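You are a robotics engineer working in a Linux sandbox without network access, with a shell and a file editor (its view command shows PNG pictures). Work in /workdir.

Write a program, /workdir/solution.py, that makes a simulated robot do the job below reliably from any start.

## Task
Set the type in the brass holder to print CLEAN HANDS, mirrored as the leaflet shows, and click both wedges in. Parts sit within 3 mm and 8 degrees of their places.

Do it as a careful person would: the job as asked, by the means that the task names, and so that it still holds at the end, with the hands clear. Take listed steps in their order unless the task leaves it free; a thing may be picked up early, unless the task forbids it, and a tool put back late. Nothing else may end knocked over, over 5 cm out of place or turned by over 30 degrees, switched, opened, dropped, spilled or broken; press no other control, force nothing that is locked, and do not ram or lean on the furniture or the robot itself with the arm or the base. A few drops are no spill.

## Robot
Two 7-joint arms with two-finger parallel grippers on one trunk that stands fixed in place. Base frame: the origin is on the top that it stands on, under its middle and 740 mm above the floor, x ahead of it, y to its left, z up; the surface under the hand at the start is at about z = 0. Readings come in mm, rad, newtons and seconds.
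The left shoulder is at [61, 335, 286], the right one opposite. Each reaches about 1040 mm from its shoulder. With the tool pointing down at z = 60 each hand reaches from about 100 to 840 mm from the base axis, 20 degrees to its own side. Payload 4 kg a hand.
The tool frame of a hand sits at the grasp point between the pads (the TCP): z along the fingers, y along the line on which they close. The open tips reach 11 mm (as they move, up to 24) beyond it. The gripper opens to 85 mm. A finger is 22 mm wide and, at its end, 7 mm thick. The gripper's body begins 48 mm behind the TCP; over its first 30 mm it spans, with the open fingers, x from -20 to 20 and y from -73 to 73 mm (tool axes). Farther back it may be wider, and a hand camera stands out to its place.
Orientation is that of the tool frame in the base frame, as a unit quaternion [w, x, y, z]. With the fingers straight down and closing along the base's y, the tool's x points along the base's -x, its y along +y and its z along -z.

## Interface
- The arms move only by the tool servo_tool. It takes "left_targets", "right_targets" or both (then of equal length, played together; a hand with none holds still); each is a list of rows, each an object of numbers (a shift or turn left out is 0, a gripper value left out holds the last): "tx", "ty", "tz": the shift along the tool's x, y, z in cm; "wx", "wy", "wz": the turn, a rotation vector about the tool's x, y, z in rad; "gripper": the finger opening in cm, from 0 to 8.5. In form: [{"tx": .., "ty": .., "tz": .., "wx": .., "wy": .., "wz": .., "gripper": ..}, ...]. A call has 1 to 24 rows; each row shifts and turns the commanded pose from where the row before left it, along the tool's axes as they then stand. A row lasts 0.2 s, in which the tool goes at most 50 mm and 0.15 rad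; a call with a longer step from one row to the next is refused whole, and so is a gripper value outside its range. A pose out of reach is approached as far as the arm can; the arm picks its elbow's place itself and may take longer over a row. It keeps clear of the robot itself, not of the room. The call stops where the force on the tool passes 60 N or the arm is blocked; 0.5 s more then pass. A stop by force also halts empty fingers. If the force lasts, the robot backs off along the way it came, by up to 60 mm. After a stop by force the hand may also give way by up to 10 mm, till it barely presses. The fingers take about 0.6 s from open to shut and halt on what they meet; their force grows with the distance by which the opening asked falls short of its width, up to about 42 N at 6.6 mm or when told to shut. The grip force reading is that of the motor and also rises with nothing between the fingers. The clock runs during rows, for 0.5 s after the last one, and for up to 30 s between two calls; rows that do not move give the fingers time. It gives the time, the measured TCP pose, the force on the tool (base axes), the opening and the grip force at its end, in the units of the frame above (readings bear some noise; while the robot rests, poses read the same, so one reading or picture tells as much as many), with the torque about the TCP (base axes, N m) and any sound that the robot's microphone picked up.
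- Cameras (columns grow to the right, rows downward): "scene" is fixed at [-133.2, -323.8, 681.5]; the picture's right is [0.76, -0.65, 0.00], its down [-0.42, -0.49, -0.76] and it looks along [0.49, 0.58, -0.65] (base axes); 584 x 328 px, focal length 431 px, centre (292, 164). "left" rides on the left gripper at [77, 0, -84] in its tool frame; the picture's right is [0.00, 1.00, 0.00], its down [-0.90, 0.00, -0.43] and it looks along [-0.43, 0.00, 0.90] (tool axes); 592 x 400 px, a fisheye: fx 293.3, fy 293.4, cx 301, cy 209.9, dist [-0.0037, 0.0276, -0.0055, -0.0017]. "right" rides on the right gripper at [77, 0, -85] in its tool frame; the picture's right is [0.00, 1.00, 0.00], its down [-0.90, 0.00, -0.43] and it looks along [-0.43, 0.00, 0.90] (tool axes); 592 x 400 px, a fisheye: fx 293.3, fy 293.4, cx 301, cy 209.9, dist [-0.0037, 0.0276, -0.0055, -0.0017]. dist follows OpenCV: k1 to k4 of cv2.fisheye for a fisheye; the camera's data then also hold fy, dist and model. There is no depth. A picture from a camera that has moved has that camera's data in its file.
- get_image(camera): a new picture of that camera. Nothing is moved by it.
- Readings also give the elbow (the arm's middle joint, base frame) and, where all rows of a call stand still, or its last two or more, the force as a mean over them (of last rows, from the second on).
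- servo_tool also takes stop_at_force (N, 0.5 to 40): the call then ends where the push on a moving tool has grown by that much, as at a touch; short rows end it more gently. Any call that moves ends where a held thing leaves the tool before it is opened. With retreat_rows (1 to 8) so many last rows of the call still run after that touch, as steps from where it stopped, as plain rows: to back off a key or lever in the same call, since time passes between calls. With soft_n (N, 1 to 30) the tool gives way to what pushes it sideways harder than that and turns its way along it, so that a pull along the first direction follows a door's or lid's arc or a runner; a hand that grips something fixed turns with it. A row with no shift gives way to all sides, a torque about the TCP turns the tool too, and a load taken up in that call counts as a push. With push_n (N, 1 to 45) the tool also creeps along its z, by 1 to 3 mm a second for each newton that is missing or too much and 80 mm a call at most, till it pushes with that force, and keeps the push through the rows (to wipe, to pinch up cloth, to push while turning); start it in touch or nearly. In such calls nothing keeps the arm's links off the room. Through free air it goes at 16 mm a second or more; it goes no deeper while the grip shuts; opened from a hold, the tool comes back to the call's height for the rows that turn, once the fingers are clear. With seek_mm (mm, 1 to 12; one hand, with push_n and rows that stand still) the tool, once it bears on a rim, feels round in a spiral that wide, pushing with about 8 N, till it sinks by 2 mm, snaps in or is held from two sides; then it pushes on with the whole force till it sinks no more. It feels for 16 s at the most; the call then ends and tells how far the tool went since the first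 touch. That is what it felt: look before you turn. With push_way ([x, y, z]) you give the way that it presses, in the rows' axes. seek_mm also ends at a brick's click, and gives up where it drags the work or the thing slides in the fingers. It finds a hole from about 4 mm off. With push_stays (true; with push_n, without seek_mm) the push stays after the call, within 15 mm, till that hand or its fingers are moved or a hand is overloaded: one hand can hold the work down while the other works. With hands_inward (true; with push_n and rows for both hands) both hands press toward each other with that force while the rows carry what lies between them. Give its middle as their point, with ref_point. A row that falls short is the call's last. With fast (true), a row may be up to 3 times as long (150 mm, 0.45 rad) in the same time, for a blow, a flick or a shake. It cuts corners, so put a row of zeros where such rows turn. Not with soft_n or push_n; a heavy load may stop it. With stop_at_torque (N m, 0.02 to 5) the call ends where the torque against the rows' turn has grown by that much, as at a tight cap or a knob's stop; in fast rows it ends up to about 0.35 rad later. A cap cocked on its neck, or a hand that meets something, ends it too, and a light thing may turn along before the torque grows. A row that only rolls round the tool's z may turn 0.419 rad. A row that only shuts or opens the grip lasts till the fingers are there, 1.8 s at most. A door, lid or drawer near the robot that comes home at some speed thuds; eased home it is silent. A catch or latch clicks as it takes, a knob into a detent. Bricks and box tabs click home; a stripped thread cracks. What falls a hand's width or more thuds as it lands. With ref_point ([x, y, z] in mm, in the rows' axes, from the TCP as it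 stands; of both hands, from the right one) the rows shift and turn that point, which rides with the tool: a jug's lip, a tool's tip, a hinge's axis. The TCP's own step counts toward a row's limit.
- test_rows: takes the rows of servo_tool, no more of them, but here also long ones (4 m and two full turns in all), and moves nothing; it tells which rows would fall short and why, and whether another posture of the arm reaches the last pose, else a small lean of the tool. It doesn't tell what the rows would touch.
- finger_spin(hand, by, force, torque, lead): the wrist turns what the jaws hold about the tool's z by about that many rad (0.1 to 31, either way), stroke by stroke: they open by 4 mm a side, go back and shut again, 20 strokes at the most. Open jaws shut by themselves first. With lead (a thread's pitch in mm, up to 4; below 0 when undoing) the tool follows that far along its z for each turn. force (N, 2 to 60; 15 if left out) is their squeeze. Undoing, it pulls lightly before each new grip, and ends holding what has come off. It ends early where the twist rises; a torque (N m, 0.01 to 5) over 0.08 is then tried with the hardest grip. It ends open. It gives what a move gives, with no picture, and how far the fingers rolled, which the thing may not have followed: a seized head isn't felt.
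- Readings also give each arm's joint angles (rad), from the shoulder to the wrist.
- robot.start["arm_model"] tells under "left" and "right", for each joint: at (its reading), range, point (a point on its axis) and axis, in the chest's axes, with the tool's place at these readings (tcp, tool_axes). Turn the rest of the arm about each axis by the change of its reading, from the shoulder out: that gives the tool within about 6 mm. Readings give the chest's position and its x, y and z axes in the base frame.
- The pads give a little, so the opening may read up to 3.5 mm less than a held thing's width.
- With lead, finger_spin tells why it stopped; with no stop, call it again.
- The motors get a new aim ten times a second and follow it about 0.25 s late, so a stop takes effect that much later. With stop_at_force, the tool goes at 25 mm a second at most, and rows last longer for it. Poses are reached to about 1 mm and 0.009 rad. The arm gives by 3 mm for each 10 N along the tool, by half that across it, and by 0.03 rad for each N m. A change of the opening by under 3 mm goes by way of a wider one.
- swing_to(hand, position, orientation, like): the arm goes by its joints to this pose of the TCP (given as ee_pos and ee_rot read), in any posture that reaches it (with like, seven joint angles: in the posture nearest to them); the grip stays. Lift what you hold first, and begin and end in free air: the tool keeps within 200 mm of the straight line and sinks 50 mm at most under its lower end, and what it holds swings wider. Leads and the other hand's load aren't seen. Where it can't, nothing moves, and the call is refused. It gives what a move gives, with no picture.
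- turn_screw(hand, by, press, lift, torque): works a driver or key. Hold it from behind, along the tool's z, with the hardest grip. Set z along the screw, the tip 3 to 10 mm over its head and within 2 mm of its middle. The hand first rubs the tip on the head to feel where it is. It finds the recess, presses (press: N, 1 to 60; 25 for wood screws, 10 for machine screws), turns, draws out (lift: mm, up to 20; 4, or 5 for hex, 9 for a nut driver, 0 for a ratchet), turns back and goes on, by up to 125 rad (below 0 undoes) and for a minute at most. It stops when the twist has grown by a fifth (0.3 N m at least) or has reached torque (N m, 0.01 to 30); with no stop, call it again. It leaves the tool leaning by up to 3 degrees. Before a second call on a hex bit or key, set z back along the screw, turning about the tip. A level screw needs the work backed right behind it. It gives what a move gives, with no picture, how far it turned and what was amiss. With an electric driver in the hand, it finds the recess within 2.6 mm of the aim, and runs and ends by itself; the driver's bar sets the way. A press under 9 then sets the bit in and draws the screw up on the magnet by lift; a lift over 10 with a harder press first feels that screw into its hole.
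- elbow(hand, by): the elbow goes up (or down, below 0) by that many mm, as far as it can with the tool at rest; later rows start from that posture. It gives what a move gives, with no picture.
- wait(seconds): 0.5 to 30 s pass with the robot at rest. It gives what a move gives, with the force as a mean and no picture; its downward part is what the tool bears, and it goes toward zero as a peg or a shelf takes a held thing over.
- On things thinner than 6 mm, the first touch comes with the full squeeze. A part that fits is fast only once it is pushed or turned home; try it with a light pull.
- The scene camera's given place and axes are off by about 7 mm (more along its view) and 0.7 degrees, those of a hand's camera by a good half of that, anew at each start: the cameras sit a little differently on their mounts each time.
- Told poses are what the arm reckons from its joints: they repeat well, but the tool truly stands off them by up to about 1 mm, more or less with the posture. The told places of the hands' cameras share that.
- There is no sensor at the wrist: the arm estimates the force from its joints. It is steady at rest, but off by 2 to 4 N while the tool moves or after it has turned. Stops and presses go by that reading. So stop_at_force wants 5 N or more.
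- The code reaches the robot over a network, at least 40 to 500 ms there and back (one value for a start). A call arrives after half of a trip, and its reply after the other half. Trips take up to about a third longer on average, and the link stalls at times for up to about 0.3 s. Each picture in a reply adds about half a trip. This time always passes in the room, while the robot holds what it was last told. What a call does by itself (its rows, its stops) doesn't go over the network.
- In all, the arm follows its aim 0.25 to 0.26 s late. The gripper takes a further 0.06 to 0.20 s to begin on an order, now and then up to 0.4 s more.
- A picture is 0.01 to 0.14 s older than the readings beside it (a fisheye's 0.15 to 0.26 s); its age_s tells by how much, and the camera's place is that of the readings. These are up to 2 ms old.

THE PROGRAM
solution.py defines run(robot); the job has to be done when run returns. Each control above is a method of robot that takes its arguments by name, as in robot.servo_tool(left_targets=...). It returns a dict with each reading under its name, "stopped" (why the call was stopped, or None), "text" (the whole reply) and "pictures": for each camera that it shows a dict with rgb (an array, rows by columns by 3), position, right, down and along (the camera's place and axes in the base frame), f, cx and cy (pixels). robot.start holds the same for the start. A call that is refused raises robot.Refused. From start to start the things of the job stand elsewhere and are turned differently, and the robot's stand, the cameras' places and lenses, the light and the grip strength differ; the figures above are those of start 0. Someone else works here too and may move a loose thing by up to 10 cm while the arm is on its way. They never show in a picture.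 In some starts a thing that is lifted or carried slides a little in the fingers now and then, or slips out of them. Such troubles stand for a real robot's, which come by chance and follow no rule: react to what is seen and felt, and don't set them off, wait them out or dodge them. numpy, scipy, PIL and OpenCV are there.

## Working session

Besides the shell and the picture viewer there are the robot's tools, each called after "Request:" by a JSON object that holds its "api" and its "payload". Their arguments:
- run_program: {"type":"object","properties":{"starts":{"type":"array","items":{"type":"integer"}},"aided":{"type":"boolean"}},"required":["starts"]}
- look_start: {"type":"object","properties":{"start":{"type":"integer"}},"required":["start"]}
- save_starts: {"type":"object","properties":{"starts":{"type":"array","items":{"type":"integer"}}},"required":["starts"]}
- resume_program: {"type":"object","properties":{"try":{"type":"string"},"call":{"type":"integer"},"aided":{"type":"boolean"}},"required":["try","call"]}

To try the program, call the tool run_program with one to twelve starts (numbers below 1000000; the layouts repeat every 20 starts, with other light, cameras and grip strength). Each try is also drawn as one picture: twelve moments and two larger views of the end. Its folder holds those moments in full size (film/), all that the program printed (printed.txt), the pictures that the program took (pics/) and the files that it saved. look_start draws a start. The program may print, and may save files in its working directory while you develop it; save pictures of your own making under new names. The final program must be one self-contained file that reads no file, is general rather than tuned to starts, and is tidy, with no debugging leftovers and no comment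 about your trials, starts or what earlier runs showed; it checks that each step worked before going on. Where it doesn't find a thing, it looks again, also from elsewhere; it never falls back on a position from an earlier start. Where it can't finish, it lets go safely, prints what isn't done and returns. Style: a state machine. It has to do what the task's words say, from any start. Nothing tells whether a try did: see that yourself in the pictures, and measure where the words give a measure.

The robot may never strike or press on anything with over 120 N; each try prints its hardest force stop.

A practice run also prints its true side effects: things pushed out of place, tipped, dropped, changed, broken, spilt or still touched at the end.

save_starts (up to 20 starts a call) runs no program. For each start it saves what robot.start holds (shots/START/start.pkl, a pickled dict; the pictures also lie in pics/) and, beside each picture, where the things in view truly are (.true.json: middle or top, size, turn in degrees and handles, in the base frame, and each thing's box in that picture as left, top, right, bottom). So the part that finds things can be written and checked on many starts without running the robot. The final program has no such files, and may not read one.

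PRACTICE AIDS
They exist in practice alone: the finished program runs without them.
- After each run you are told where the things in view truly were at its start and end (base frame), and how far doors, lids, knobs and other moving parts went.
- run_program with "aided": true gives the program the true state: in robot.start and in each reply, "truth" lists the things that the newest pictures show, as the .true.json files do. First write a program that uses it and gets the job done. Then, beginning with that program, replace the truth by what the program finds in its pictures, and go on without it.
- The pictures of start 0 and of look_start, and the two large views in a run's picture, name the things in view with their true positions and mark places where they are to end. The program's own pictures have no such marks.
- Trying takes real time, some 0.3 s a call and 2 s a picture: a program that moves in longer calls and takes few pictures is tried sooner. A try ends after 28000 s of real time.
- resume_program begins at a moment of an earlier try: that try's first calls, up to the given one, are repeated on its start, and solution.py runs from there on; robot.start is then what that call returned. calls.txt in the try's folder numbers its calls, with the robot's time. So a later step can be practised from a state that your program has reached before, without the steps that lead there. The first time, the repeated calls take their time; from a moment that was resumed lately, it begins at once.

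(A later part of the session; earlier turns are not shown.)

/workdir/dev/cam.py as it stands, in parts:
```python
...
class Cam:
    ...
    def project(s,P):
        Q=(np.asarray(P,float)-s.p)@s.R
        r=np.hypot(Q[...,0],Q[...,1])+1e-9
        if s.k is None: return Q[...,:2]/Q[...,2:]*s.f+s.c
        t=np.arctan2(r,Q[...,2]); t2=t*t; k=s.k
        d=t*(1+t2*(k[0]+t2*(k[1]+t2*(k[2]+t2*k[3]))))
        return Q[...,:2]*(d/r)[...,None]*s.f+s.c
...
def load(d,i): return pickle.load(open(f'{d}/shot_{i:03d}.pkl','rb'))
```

View /tmp/a.png

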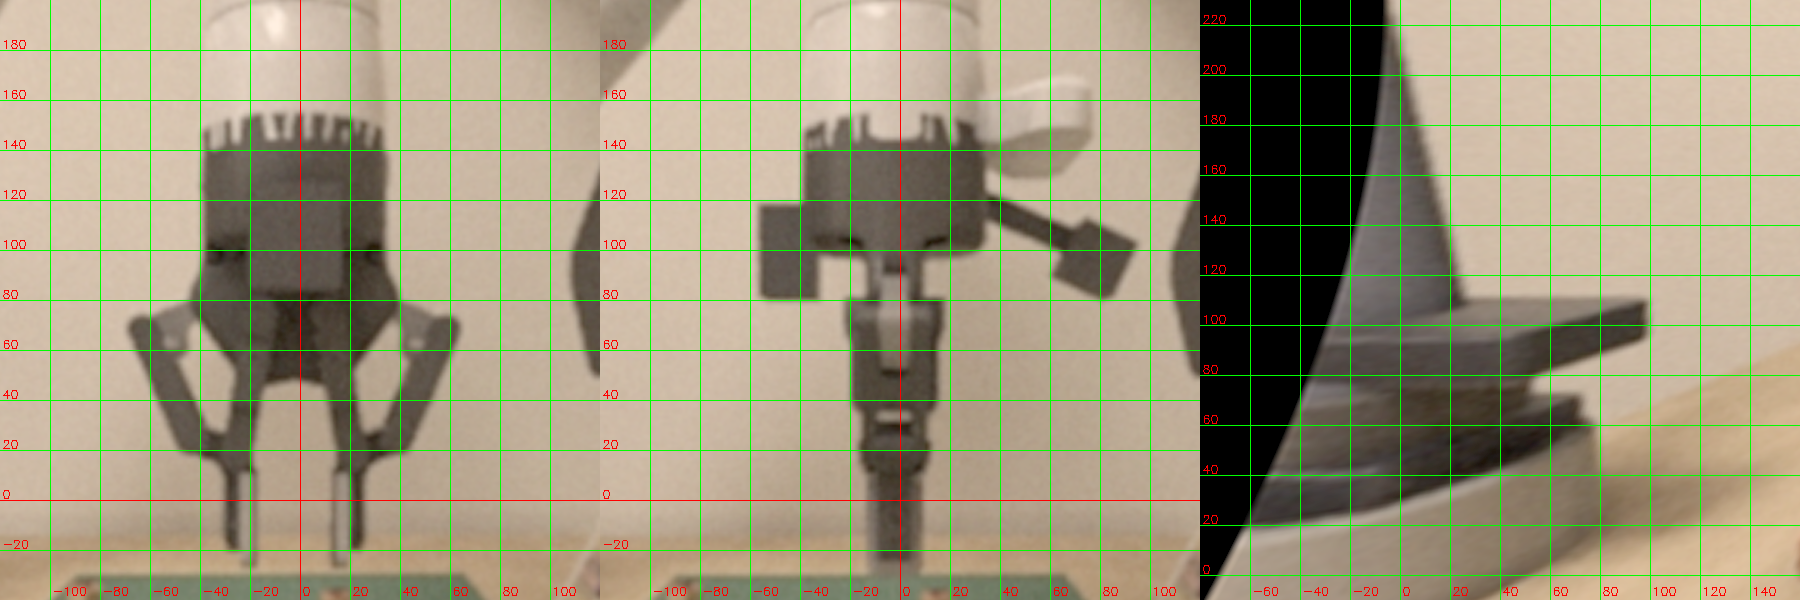

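```bash
cd /workdir; ls; ls dev runs; cat dev/base.py; cat dev/cam.py
```

```text
dev
pics
runs
shots
solution.py
start0
dev:
base.py
calib0.py
cam.py
e1.py
e2.py
e3.py
e4.py
mont.py

runs:
002_start13
003_start0
004_start0
005_start0
006_start0
006_start10
006_start14
import numpy as np, cv2, pickle, time, os
from scipy.spatial.transform import Rotation as Rot
def q2R(q): return Rot.from_quat([q[1],q[2],q[3],q[0]]).as_matrix()
DOWN=np.diag([-1.,1,-1])
def Rz(a): return Rot.from_euler('z',a,degrees=True).as_matrix()
def Ry(a): return Rot.from_euler('y',a,degrees=True).as_matrix()
def down(yaw=0,pitch=0): return Rz(yaw)@DOWN@Ry(pitch)
class Bot:
    def __init__(s,robot):
        s.r=robot; s.last=dict(robot.start); s.n=0; s.cmd={h:s.pose(h) for h in ('left','right')}
    def upd(s,rep):
        s.last.update(rep); return rep
    def pose(s,h): return np.array(s.last[h+'_ee_pos'],float),q2R(s.last[h+'_ee_rot'])
    def rows(s,p0,R0,p1,R1,step=45,rstep=0.14,grip=None):
        rv=Rot.from_matrix(R0.T@R1).as_rotvec(); d=np.array(p1,float)-p0
        n=int(max(1,np.ceil(np.linalg.norm(d)/step),np.ceil(np.linalg.norm(rv)/rstep)))
        out=[];R=R0
        for i in range(n):
            t=R.T@d/n/10; w=rv/n
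            row=dict(tx=t[0],ty=t[1],tz=t[2],wx=w[0],wy=w[1],wz=w[2])
            if grip is not None: row['gripper']=grip/10
            out.append({k:float(v) for k,v in row.items()}); R=R@Rot.from_rotvec(w).as_matrix()
        return out
    def move(s,h,p,R=None,grip=None,step=45,still=0,say=True,**kw):
        p0,R0=s.cmd[h]; p=np.array(p,float)
        if R is None: R=R0
        rows=s.rows(p0,R0,p,R,step=step,grip=grip)+[{'tx':0.0}]*still
        for i in range(0,len(rows),24):
            rep=s.upd(s.r.servo_tool(**{h+'_targets':rows[i:i+24]},**kw))
            if rep['stopped']: break
        p1,R1=s.pose(h); s.cmd[h]=(p,R)
        if rep['stopped'] or np.linalg.norm(p1-p)>6: s.cmd[h]=(p1,R1)
        extra=[l for l in rep['text'].split('\n') if not l.startswith(('left_','right_','time','chest','truth','left joints','right joints'))]
        if say or extra: print('move',h[0],np.round(p,1),'err',np.round(p1-p,1),np.round(np.degrees(Rot.from_matrix(R1@R.T).as_rotvec()),1),'F',rep.get(h+'_wrist_force'),'w',rep.get(h+'_width'),rep.get(h+'_grasp_force'),'t',rep['time'],rep['stopped'] or '',extra)
        return rep
    def by(s,h,d,**kw): return s.move(h,s.cmd[h][0]+d,**kw)
    def grip(s,h,w):
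        rep=s.upd(s.r.servo_tool(**{h+'_targets':[{'gripper':w/10}]}))
        print('grip',w,'->',rep[h+'_width'],rep[h+'_grasp_force'],rep[h+'_ee_pos'],rep['stopped'] or '')
    def shot(s,cam,tag=''):
        rep=s.r.get_image(camera=cam); s.upd(rep)
        d=dict(s.last); d['pic']=rep['pictures'][cam]; d.pop('pictures',None); d['cam']=cam; d['tag']=tag
        pickle.dump(d,open(f'shot_{s.n:03d}.pkl','wb')); s.n+=1
        return d['pic']
    def travel(s,h,p,R,grip=None,still=0,say=False):
        S=np.array([60,330 if h=='left' else -330]); p=np.array(p,float)
        def az(p,R): w=(p-R[:,2]*310)[:2]-S; return np.degrees(np.arctan2(w[1],w[0]))
        yaw=lambda R:np.degrees(np.arctan2(-R[0,1],R[1,1]))
        p0,R0=s.cmd[h]; j7=np.degrees(s.last[h+'_joint angles'][6])*(1 if h=='right' else -1)
        e=az(p0,R0)-180+j7; y0=e+(yaw(R0)-e+180)%360-180
        y1=az(p,R)+(yaw(R)-az(p,R))%360-360
        T0=Rz(-y0)@R0; rv=Rot.from_matrix(T0.T@Rz(-y1)@R).as_rotvec()
        n=int(max(1,np.ceil(np.linalg.norm(p-p0)/45),np.ceil((np.radians(abs(y1-y0))+np.linalg.norm(rv))/.14)))
        rows=[];pp,RR=p0,R0
        for i in range(1,n+1):
            q=p0+(p-p0)*i/n; Q=Rz(y0+(y1-y0)*i/n)@T0@Rot.from_rotvec(rv*i/n).as_matrix()
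            rows+=s.rows(pp,RR,q,Q,step=49,rstep=.149,grip=grip); pp,RR=q,Q
        rows+=[{'tx':0.0}]*still
        for i in range(0,len(rows),24): rep=s.upd(s.r.servo_tool(**{h+'_targets':rows[i:i+24]}))
        s.cmd[h]=(p,R); p1,R1=s.pose(h)
        if np.linalg.norm(p1-p)>4 or say or rep['stopped']: print('travel',h,p.round(),(p1-p).round(1),rep['stopped'],rep[h+'_joint angles'])
        if np.linalg.norm(p1-p)>4: s.cmd[h]=(p1,R1)
def survey(b,robot,mc):
    for h,sg in (('left',1),('right',-1)):
        like=[0,0.3,0,1.9,0,0.9,-1.57*sg]
        R=down(-90); q=Rot.from_matrix(R).as_quat(); p=np.array([380,sg*380,260.])
        t=time.time(); rep=b.upd(robot.swing_to(hand=h,position=p.tolist(),orientation=[q[3],q[0],q[1],q[2]],like=like)); b.cmd[h]=(p,R)
        print('swing',rep['time'],time.time()-t,rep[h+'_ee_pos'],rep[h+'_joint angles'])
    for h,ys in (('left',(300,150,0)),('right',(-300,-150))):
        k=0
        for y in ys:
            for x in ((70,-130),(-130,70))[k%2]:
                R=down(-90,10); cam=np.array([mc[0]+x,mc[1]+y,250.])
                b.travel(h,cam-R@[77,0,-84],R,still=1); b.shot(h,'survey')
            k+=1
        for yaw,off in ((-90,(0,30)),(-180,(25,-25)),(-270,(0,-30)),(-180,(25,25))):
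            R=down(yaw); cam=np.array([mc[0]-55+off[0],mc[1]+off[1],165.])
            b.travel(h,cam-R@[77,0,-84],R,still=2); b.shot(h,'calib')
        b.travel(h,[380,380 if h=='left' else -380,260],down(-90))
def mat_centre(truth):
    for t in truth:
        if t['name'].startswith('letter y'): return np.array(t['centre'][:2])+[-39,130]
        if t['name'].startswith('letter t'): return np.array(t['centre'][:2])+[18,-130]
import numpy as np, cv2, pickle
from scipy.spatial.transform import Rotation as Rot
def q2R(q): return Rot.from_quat([q[1],q[2],q[3],q[0]]).as_matrix()
class Cam:
    def __init__(s,pic,corr=np.zeros(6)):
        s.pic=pic; s.rgb=pic['rgb']
        R=np.array([pic['right'],pic['down'],pic['along']],float).T
        u,_,vt=np.linalg.svd(R); R=u@vt
        s.p=np.array(pic['position'],float)+R@corr[:3]; s.R=R@Rot.from_rotvec(corr[3:]).as_matrix()
        s.k=pic.get('dist'); s.f=np.array([pic['f'],pic.get('fy',pic['f'])]); s.c=np.array([pic['cx'],pic['cy']])
    def project(s,P):
        Q=(np.asarray(P,float)-s.p)@s.R
        r=np.hypot(Q[...,0],Q[...,1])+1e-9
        if s.k is None: return Q[...,:2]/Q[...,2:]*s.f+s.c
        t=np.arctan2(r,Q[...,2]); t2=t*t; k=s.k
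        d=t*(1+t2*(k[0]+t2*(k[1]+t2*(k[2]+t2*k[3]))))
        return Q[...,:2]*(d/r)[...,None]*s.f+s.c
    def ray(s,uv):
        m=(np.asarray(uv,float)-s.c)/s.f; d=np.linalg.norm(m,axis=-1)+1e-9; t=d.copy(); k=s.k
        if k is None: return np.concatenate([m,np.ones_like(m[...,:1])],-1)@s.R.T
        for _ in range(8):
            t2=t*t; t=d/(1+t2*(k[0]+t2*(k[1]+t2*(k[2]+t2*k[3]))))
        return np.concatenate([m*(np.sin(t)/d)[...,None],np.cos(t)[...,None]],-1)@s.R.T
    def hit(s,uv,z):
        r=s.ray(uv); return s.p+r*((z-s.p[2])/r[...,2])[...,None]
    def rect(s,c,ex,ey,w,h,res):
        u=(np.arange(int(w*res))+.5)/res-w/2; v=(np.arange(int(h*res))+.5)/res-h/2
        P=np.array(c,float)+u[None,:,None]*np.array(ex,float)+v[:,None,None]*np.array(ey,float)
        m=s.project(P).astype(np.float32)
        return cv2.remap(s.rgb,m[...,0],m[...,1],cv2.INTER_CUBIC)
def load(d,i): return pickle.load(open(f'{d}/shot_{i:03d}.pkl','rb'))
```

```bash
cd /workdir; cat dev/calib0.py; cat dev/e4.py; cat dev/mont.py; cat shots/0/pics/000_scene.true.json | head -c 3000
```

```text
import sys; sys.path.insert(0,'/workdir/dev')
from cam import *
from scipy.optimize import least_squares
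from scipy.ndimage import map_coordinates, gaussian_filter1d
def Rz(a): return Rot.from_euler('z',a).as_matrix()
def edges():
    P=[];N=[]
    for s in (-1,1):
        for u in np.linspace(-62,62,32): P.append([u,39*s,0]);N.append([0,s,0])
        for v in np.linspace(-35,35,18): P.append([66*s,v,0]);N.append([s,0,0])
    return np.array(P,float),np.array(N,float)
EP,EN=edges()
def world(h,P): return P@Rz(h[3]).T+h[:3]
def measure(c,h,reach):
    t=np.arange(-reach,reach+.01,0.1)
    P=world(h,EP[:,None]+t[None,:,None]*EN[:,None]); uv=c.project(P)
    red=c.rgb[...,0].astype(float)
    v=map_coordinates(red,[uv[...,1],uv[...,0]],order=3,mode='nearest')
    g=-gaussian_filter1d(v,4,axis=1,order=1); k=g.argmax(1); i=np.arange(len(k))
    m=uv[i,k]; ok=(g[i,k]>1)&(k>2)&(k<len(t)-3)&(m[:,0]>3)&(m[:,0]<588)&(m[:,1]>3)&(m[:,1]<396)
    return m[ok],np.flatnonzero(ok)
def resid(c,h,m,idx):
    Q=(c.hit(m,h[2])-h[:3])@Rz(h[3]); return ((Q-EP[idx])*EN[idx]).sum(1)
def calibrate(pics,h0):
    x=np.r_[np.zeros(6),h0[0],h0[1],h0[3]]
    H=lambda x:np.array([x[6],x[7],22,x[8]])
    for reach in (8,4,2,1.5):
        M=[measure(Cam(p,x[:6]),H(x),reach) for p in pics]
        f=lambda x:np.concatenate([resid(Cam(p,x[:6]),H(x),*m) for p,m in zip(pics,M)])
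        r=least_squares(f,x,loss='cauchy',f_scale=reach/5,x_scale=[1,1,1,.01,.01,.01,1,1,.01]); x=r.x
    return x,M,H(x)
if __name__=='__main__':
  for d,ids in (('runs/004_start0',range(7)),('runs/003_start0',range(7,13)),('runs/004_start0',[0,2,4])):
    pics=[load(d,i)['pic'] for i in ids]
    x,M,h=calibrate(pics,np.array([304,134,22,-np.pi/2]))
    print(np.round(x[:3],2),np.round(np.degrees(x[3:6]),3),x[6:8].round(2),np.degrees(x[8]).round(3))
    for p,m in zip(pics,M):
        c=Cam(p,x[:6]); r=least_squares(lambda h:resid(c,h,*m),h,loss='cauchy',f_scale=.2)
        print('   ',len(m[1]),np.round(r.x[:3]-h[:3],2),np.degrees(r.x[3]-h[3]).round(2),'med',np.median(abs(r.fun)).round(3))
    if len(pics)==7:
        ims=[]
        for p,m in zip(pics,M):
            c=Cam(p,x[:6]); hh=least_squares(lambda h:resid(c,h,*m),h,loss='cauchy',f_scale=.2).x
            R=Rz(hh[3]); ims.append(c.rect(hh[:3],R[:,0],-R[:,1],140,84,12).astype(float))
        np.save('/tmp/corr.npy',x[:6])
        im=np.mean(ims,0).astype(np.uint8); cv2.imwrite('/tmp/a.png',im[:,:,::-1]); np.save('/tmp/hold.npy',np.array(ims,dtype=np.uint8))
def run(robot):
    b=Bot(robot); truth=robot.start['truth']; L='left'; mc=mat_centre(truth)
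    survey(b,robot,mc)
    if abs(robot.start['left_ee_pos'][1]-483)>2:
        for t in truth:
            if t['tilt'] or t['name'].startswith(('letter c','letter d')):
                c=np.array(t['centre']); h='left' if c[1]<60 else 'right'
                for yaw,back in ((-90,0),(-180,40),(-270,0)):
                    R=down(yaw); b.travel(h,np.array([c[0],c[1],75 if c[0]>180 else 100])-R[:,0]*back,R,still=2); b.shot(h,t['name'])
                b.move(h,[250,c[1],200],say=False)
                b.travel(h,[380,380 if h=='left' else -380,260],down(-90))
        return
    b.travel('right',[380,-150,200],down(-270,-55),grip=85)
    for yaw in (-90,-180):
        b.travel(L,[380,100,130],down(yaw),grip=30,still=2); b.shot('right','hand')
    b.travel('right',[380,-380,260],down(-90))
    def near(x,y): return min(truth,key=lambda t:np.hypot(t['centre'][0]-x,t['centre'][1]-y))
    def tell():
        print('   TRUE',[(t['name'][7:9],t['centre'],t['yaw'],t['tilt']) for t in b.last['truth'] if np.hypot(t['centre'][0]-304,t['centre'][1]-134)<62])
    c=np.array(near(255,-83)['centre'])
    for yaw,back,z in ((-130,-15,62),(-200,-15,62),(-270,0,62),(-350,0,62)):
        R=down(yaw); b.travel(L,np.array([c[0],c[1],z])-R[:,0]*back,R,grip=85,still=2); b.shot(L,'multi')
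    items=[(416,57),(232,100),(392,265),(411,376),(419,-85),(398,4),(255,-83)]
    for i,(x,y) in enumerate(items):
        t=near(x,y); c=np.array(t['centre'])+[0,1.2,0]; wedge='wedge' in t['name']
        az=np.degrees(np.arctan2(y-330,x-60)); yaw=(t['yaw']-az+270)%180-270+az
        R=down(yaw); off=5.7 if wedge else 3.7; depth=7.5 if wedge else 11
        top=t['foot_top_z'][1]; half=10 if wedge else 12
        g=np.array([c[0],c[1],top+23.7-depth])-R[:,0]*off
        b.travel(L,g+[0,0,35],R,grip=32)
        b.move(L,g,step=15,still=1,say=False)
        b.grip(L,0)
        b.by(L,[0,0,40],still=1,say=False)
        X=48.3 if wedge else -47.1+16*i+1.5
        zc=23.7-depth+2*half
        h=np.array([324.1,135.2-X-off,22+zc+3]); up=np.array([0,0,14.])
        b.travel(L,h+up+5*np.array([0,0,1]),down(-90))
        b.move(L,h+up,still=2); b.shot(L,'hover')
        if i==0:
            for dx in (1,2,-1,-2,3,-3):
                b.move(L,h+[dx,0,0],say=False); b.by(L,[0,0,-11],step=3,stop_at_force=7); b.move(L,h+[dx,0,0],say=False)
            b.move(L,h,still=2); b.shot(L,'hover'); tell()
        b.move(L,h-[0,0,10],step=5,stop_at_force=8)
        if not wedge: b.by(L,[0,2.5,0],still=2)
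        b.by(L,[0,0,-6],step=1,stop_at_force=8)
        if wedge:
            b.shot(L,'down'); tell()
            for f in (10,20,30):
                b.by(L,[0,0,0],still=6,push_n=f)
            b.shot(L,'down'); tell(); b.cmd[L]=b.pose(L)
        b.grip(L,26)
        b.by(L,[0,0,40],still=1,say=False)
        if i>4: b.shot(L,'after'); tell()
import sys,pickle,cv2,numpy as np
d=sys.argv[1]; ids=[int(a) for a in sys.argv[2].split(',')]; cols=int(sys.argv[3]); sc=float(sys.argv[4]); flip=len(sys.argv)>5
ims=[]
for i in ids:
    s=pickle.load(open(f'{d}/shot_{i:03d}.pkl','rb')); im=s['pic']['rgb'][:,:,::-1]
    if flip: im=im[::-1,::-1]
    im=cv2.resize(im,None,fx=sc,fy=sc,interpolation=cv2.INTER_CUBIC); cv2.putText(im,f"{i} {s.get('tag','')}",(5,20),0,0.6,(0,255,255),2); ims.append(im)
while len(ims)%cols: ims.append(ims[0]*0)
cv2.imwrite('/tmp/a.png',np.vstack([np.hstack(ims[i:i+cols]) for i in range(0,len(ims),cols)]))
{"time_s": 0.0, "things": [{"name": "heart type block", "centre": [499.0, -5.0, 18.0], "size": [16.0, 18.0, 24.0], "yaw": -143.0, "tilt": 0, "foot_top_z": [6.0, 30.0], "box": [413, 199, 423, 213]}, {"name": "letter n type block", "centre": [232.0, 100.0, 18.0], "size": [16.0, 18.0, 24.0], "yaw": 33.0, "tilt": 0, "foot_top_z": [6.0, 30.0], "box": [286, 233, 297, 248]}, {"name": "letter a type block", "centre": [392.0, 265.0, 18.0], "size": [16.0, 18.0, 24.0], "yaw": -63.0, "tilt": 0, "foot_top_z": [6.0, 30.0], "box": [293, 159, 302, 172]}, {"name": "letter e type block", "centre": [411.0, 376.0, 18.0], "size": [16.0, 18.0, 24.0], "yaw": -57.0, "tilt": 0, "foot_top_z": [6.0, 30.0], "box": [271, 135, 279, 147]}, {"name": "letter l type block", "centre": [368.0, 157.0, 18.0], "size": [16.0, 18.0, 24.0], "yaw": -53.0, "tilt": 0, "foot_top_z": [6.0, 30.0], "box":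 [317, 187, 326, 201]}, {"name": "letter c type block", "centre": [228.0, 399.0, 18.0], "size": [16.0, 18.0, 24.0], "yaw": -32.0, "tilt": 0, "foot_top_z": [6.0, 30.0], "box": [205, 161, 213, 173]}, {"name": "letter s type block", "centre": [234.0, 189.0, 18.0], "size": [16.0, 18.0, 24.0], "yaw": -53.0, "tilt": 0, "foot_top_z": [6.0, 30.0], "box": [260, 208, 270, 222]}, {"name": "letter d type block", "centre": [170.0, 182.0, 12.0], "size": [16.0, 18.0, 24.0], "yaw": -170.0, "tilt": 0, "foot_top_z": [0.0, 24.0], "box": [236, 226, 248, 241]}, {"name": "letter n type block", "centre": [419.0, -85.0, 18.0], "size": [16.0, 18.0, 24.0], "yaw": 162.0, "tilt": 0, "foot_top_z": [6.0, 30.0], "box": [419, 240, 433, 255]}, {"name": "letter a type block", "centre": [416.0, 57.0, 18.0], "size": [16.0, 18.0, 24.0], "yaw": -128.0, "tilt": 0, "foot_top_z": [6.0, 30.0], "box": [365, 202, 375, 215]}, {"name": "letter h type block", "centre": [173.0, 50.0, 12.0], "size": [16.0, 18.0, 24.0], "yaw": -86.0, "tilt": 0, "foot_top_z": [0.0, 24.0], "box": [279, 266, 292, 283]}, {"name": "heart type block", "centre": [170.0, 6.0, 9.0], "size": [16.0, 18.0, 24.0], "yaw": 101.0, "tilt": 90, "foot_top_z": [0.0, 18.0], "box": [293, 282, 307, 300]}, {"name": "locking wedge", "centre": [459.0, 197.0, 16.0], "size": [12.0, 18.0, 20.0], "yaw": -132.0, "tilt": 0, "foot_top_z": [6.0, 26.0], "box": [334, 163, 342, 172]}, {"name": "locking wedge", "centre": [255.0, -83.0, 16.0], "size": [12.0, 18.0, 20.0], "yaw": 134.0, "tilt": 0, "foot_top_z": [6.0, 26.0], "box": [365, 287, 373, 303]}, {"name": "letter y type block", "centre": [398.0, 4.0, 18.0], "size": [16.0, 18.0, 24.0], "yaw": -87.0, "tilt": 0, "foot_top_z": [6.0, 30.0], "box": [378, 219, 390, 234]}, {"name": "letter t type block", "centre": [341.0, 264.0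, 18.0], "size": [16.0, 18.0, 24.0], "yaw": -90.0, "tilt": 0, "foot_top_z": [6.0, 30.0], "box": [276, 168, 286, 182]}]}
```

View /workdir/start0/pics/000_scene.png

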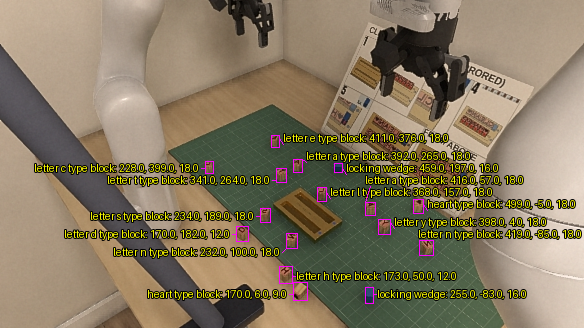

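```bash
cd /workdir; python3 dev/mont.py runs/003_start0 1,2,3,4,5,6 3 1; cp /tmp/a.png /tmp/b.png; python3 dev/mont.py runs/006_start10 0,1,2,3,4,5,10,11,12 3 1
```

```text
(no output)
```

View /tmp/b.png

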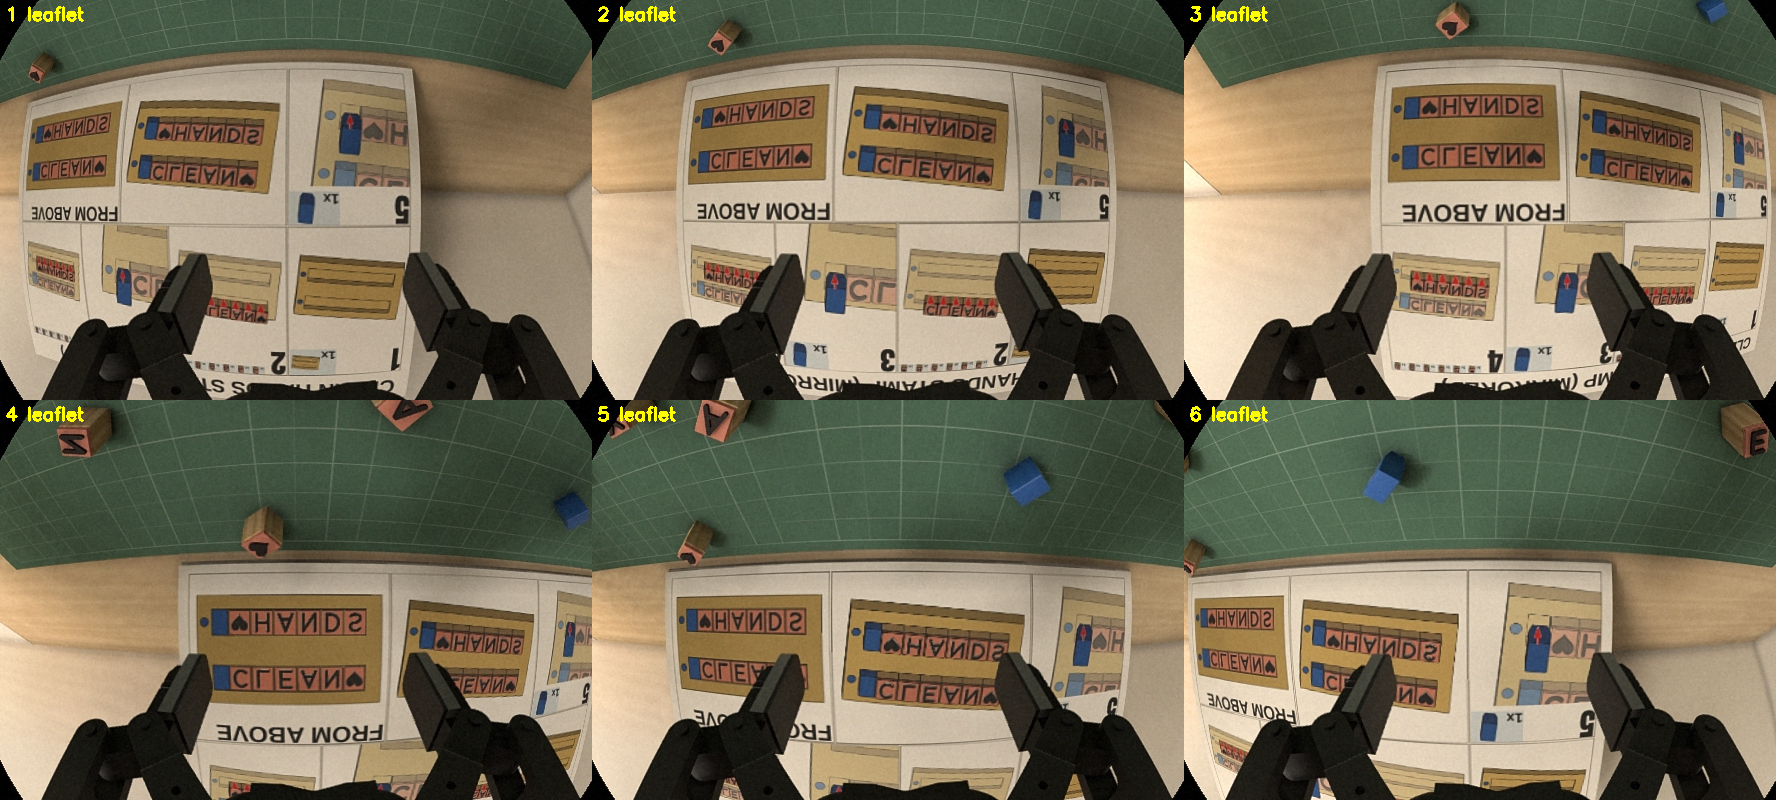

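View /tmp/a.png

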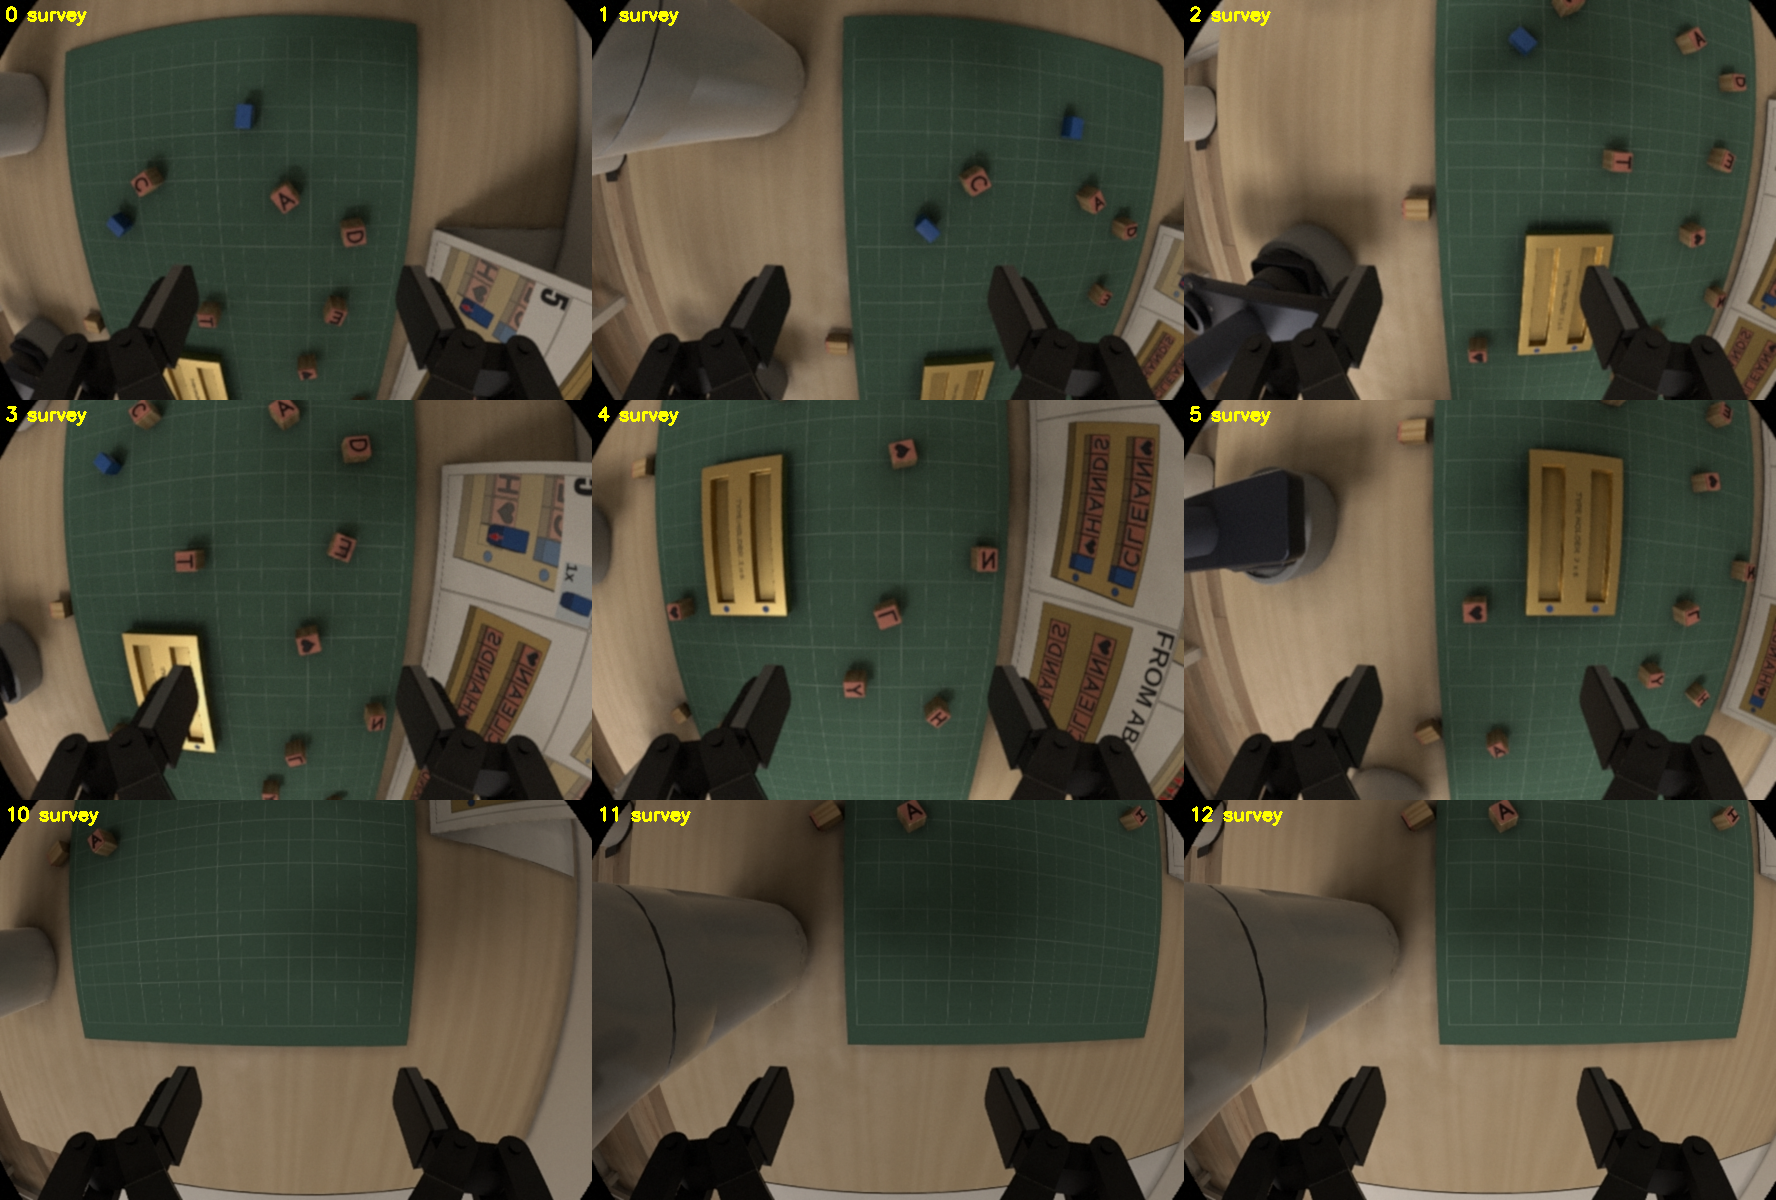

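```bash
cd /workdir; cat > dev/zoom.py <<'E'
import sys; sys.path.insert(0,'/workdir/dev')
from cam import *
def crop(d,i,P,r=40,S=300):
    s=load(d,i); c=Cam(s['pic'])
    if P is None:
        R=c.R; 
        uv=np.array([301,262.])
    else:
        t=min(s['truth'],key=lambda t:np.hypot(t['centre'][0]-P[0],t['centre'][1]-P[1])); uv=c.project(np.array(t['centre']))
    im=cv2.getRectSubPix(c.rgb,(2*r,2*r),tuple(map(float,uv)))
    im=np.clip(im.astype(float)*220/np.percentile(im,99),0,255).astype(np.uint8)
    im=cv2.resize(im,(S,S),interpolation=cv2.INTER_CUBIC)[:,:,::-1].copy(); cv2.putText(im,f'{d[-10:]} {i}',(3,14),0,.45,(0,255,255),1); return im
def sheet(ims,cols,name='/tmp/a.png'):
    ims=list(ims)
    while len(ims)%cols: ims.append(ims[0]*0)
    cv2.imwrite(name,np.vstack([np.hstack(ims[i:i+cols]) for i in range(0,len(ims),cols)]))
if __name__=='__main__':
    L=[crop('runs/005_start0',i,(416,57)) for i in range(4)]+[crop('runs/005_start0',14,None,50),crop('runs/006_start0',24,None,50)]
    L+=[crop('runs/006_start0',i,(255,-83)) for i in range(20,24)]+[crop('runs/006_start0',32,None,50),crop('runs/004_start0',16,(170,6))]
    L+=[crop('runs/006_start10',i,(122,70)) for i in (21,22,23)]+[crop('runs/006_start10',i,(123,-212)) for i in (27,28,29)]
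    L+=[crop('runs/006_start14',i,(124,-205)) for i in (21,22,23)]+[crop('runs/004_start0',15,(173,50)),crop('runs/004_start0',23,(170,6)),crop('runs/004_start0',22,(170,182))]
    sheet(L,6)
E
python3 dev/zoom.py; python3 -c "
import pickle
s=pickle.load(open('shots/0/start.pkl','rb'))
print(s.keys()); print(s['arm_model'])"
```

```text
dict_keys(['stopped', 'text', 'time', 'left_ee_pos', 'left_ee_rot', 'left_wrist_force', 'left_moment', 'left_width', 'left_grasp_force', 'left_joint angles', 'left_elbow', 'right_ee_pos', 'right_ee_rot', 'right_wrist_force', 'right_moment', 'right_width', 'right_grasp_force', 'right_joint angles', 'right_elbow', 'chest position', 'chest axes', 'pictures', 'arm_model'])
{'left': {'at': [0.17645, 0.32446, 0.75887, 1.7195, -0.23754, 1.19189, -2.49704], 'range': [[-3.05433, 3.05433], [-2.19911, 2.19911], [-3.05433, 3.05433], [0.03491, 2.53073], [-3.05433, 3.05433], [-2.04204, 2.04204], [-3.05433, 3.05433]], 'point': [[60.0, 330.0, -128.3], [60.9, 335.3, 0.0], [128.1, 329.8, 199.4], [197.4, 312.7, 397.4], [355.4, 423.9, 319.1], [434.2, 483.0, 280.0], [434.4, 483.0, 112.5]], 'axis': [[0.0, 0.0, -1.0], [0.1756, 0.9845, 0.0], [0.3138, -0.056, 0.9478], [-0.5147, 0.8289, 0.2193], [0.7426, 0.5588, -0.3692], [-0.601, 0.7992, 0.0007], [0.0002, 0.001, -1.0]], 'slides': [False, False, False, False, False, False, False], 'tcp': [434.4, 483.2, -29.5], 'tool_axes': [[-1.0, -0.0002, -0.0002], [-0.0002, 1.0, 0.001], [0.0002, 0.001, -1.0]]}, 'right': {'at': [0.77283, 0.32987, -0.01885, 1.36939, 0.00489, 1.44094, 2.35166], 'range': [[-3.05433, 3.05433], [-2.19911, 2.19911], [-3.05433, 3.05433], [0.03491, 2.53073], [-3.05433, 3.05433], [-2.04204, 2.04204], [-3.05433, 3.05433]], 'point': [[60.0, -330.0, -128.3], [63.8, -333.8, 0.0], [117.0, -290.8, 199.1], [161.2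, -238.8, 398.2], [302.0, -87.3, 371.5], [375.7, -12.4, 357.9], [375.6, -12.0, 190.5]], 'axis': [[0.0, 0.0, 1.0], [-0.6981, 0.716, 0.0], [-0.2319, -0.2261, -0.9461], [-0.7107, 0.7034, 0.0061], [-0.6971, -0.7054, 0.128], [-0.7112, 0.703, 0.0013], [-0.0001, -0.002, 1.0]], 'slides': [False, False, False, False, False, False, False], 'tcp': [375.6, -11.7, 48.4], 'tool_axes': [[-1.0, -0.0012, -0.0001], [-0.0012, 1.0, 0.002], [0.0001, 0.002, -1.0]]}}
```

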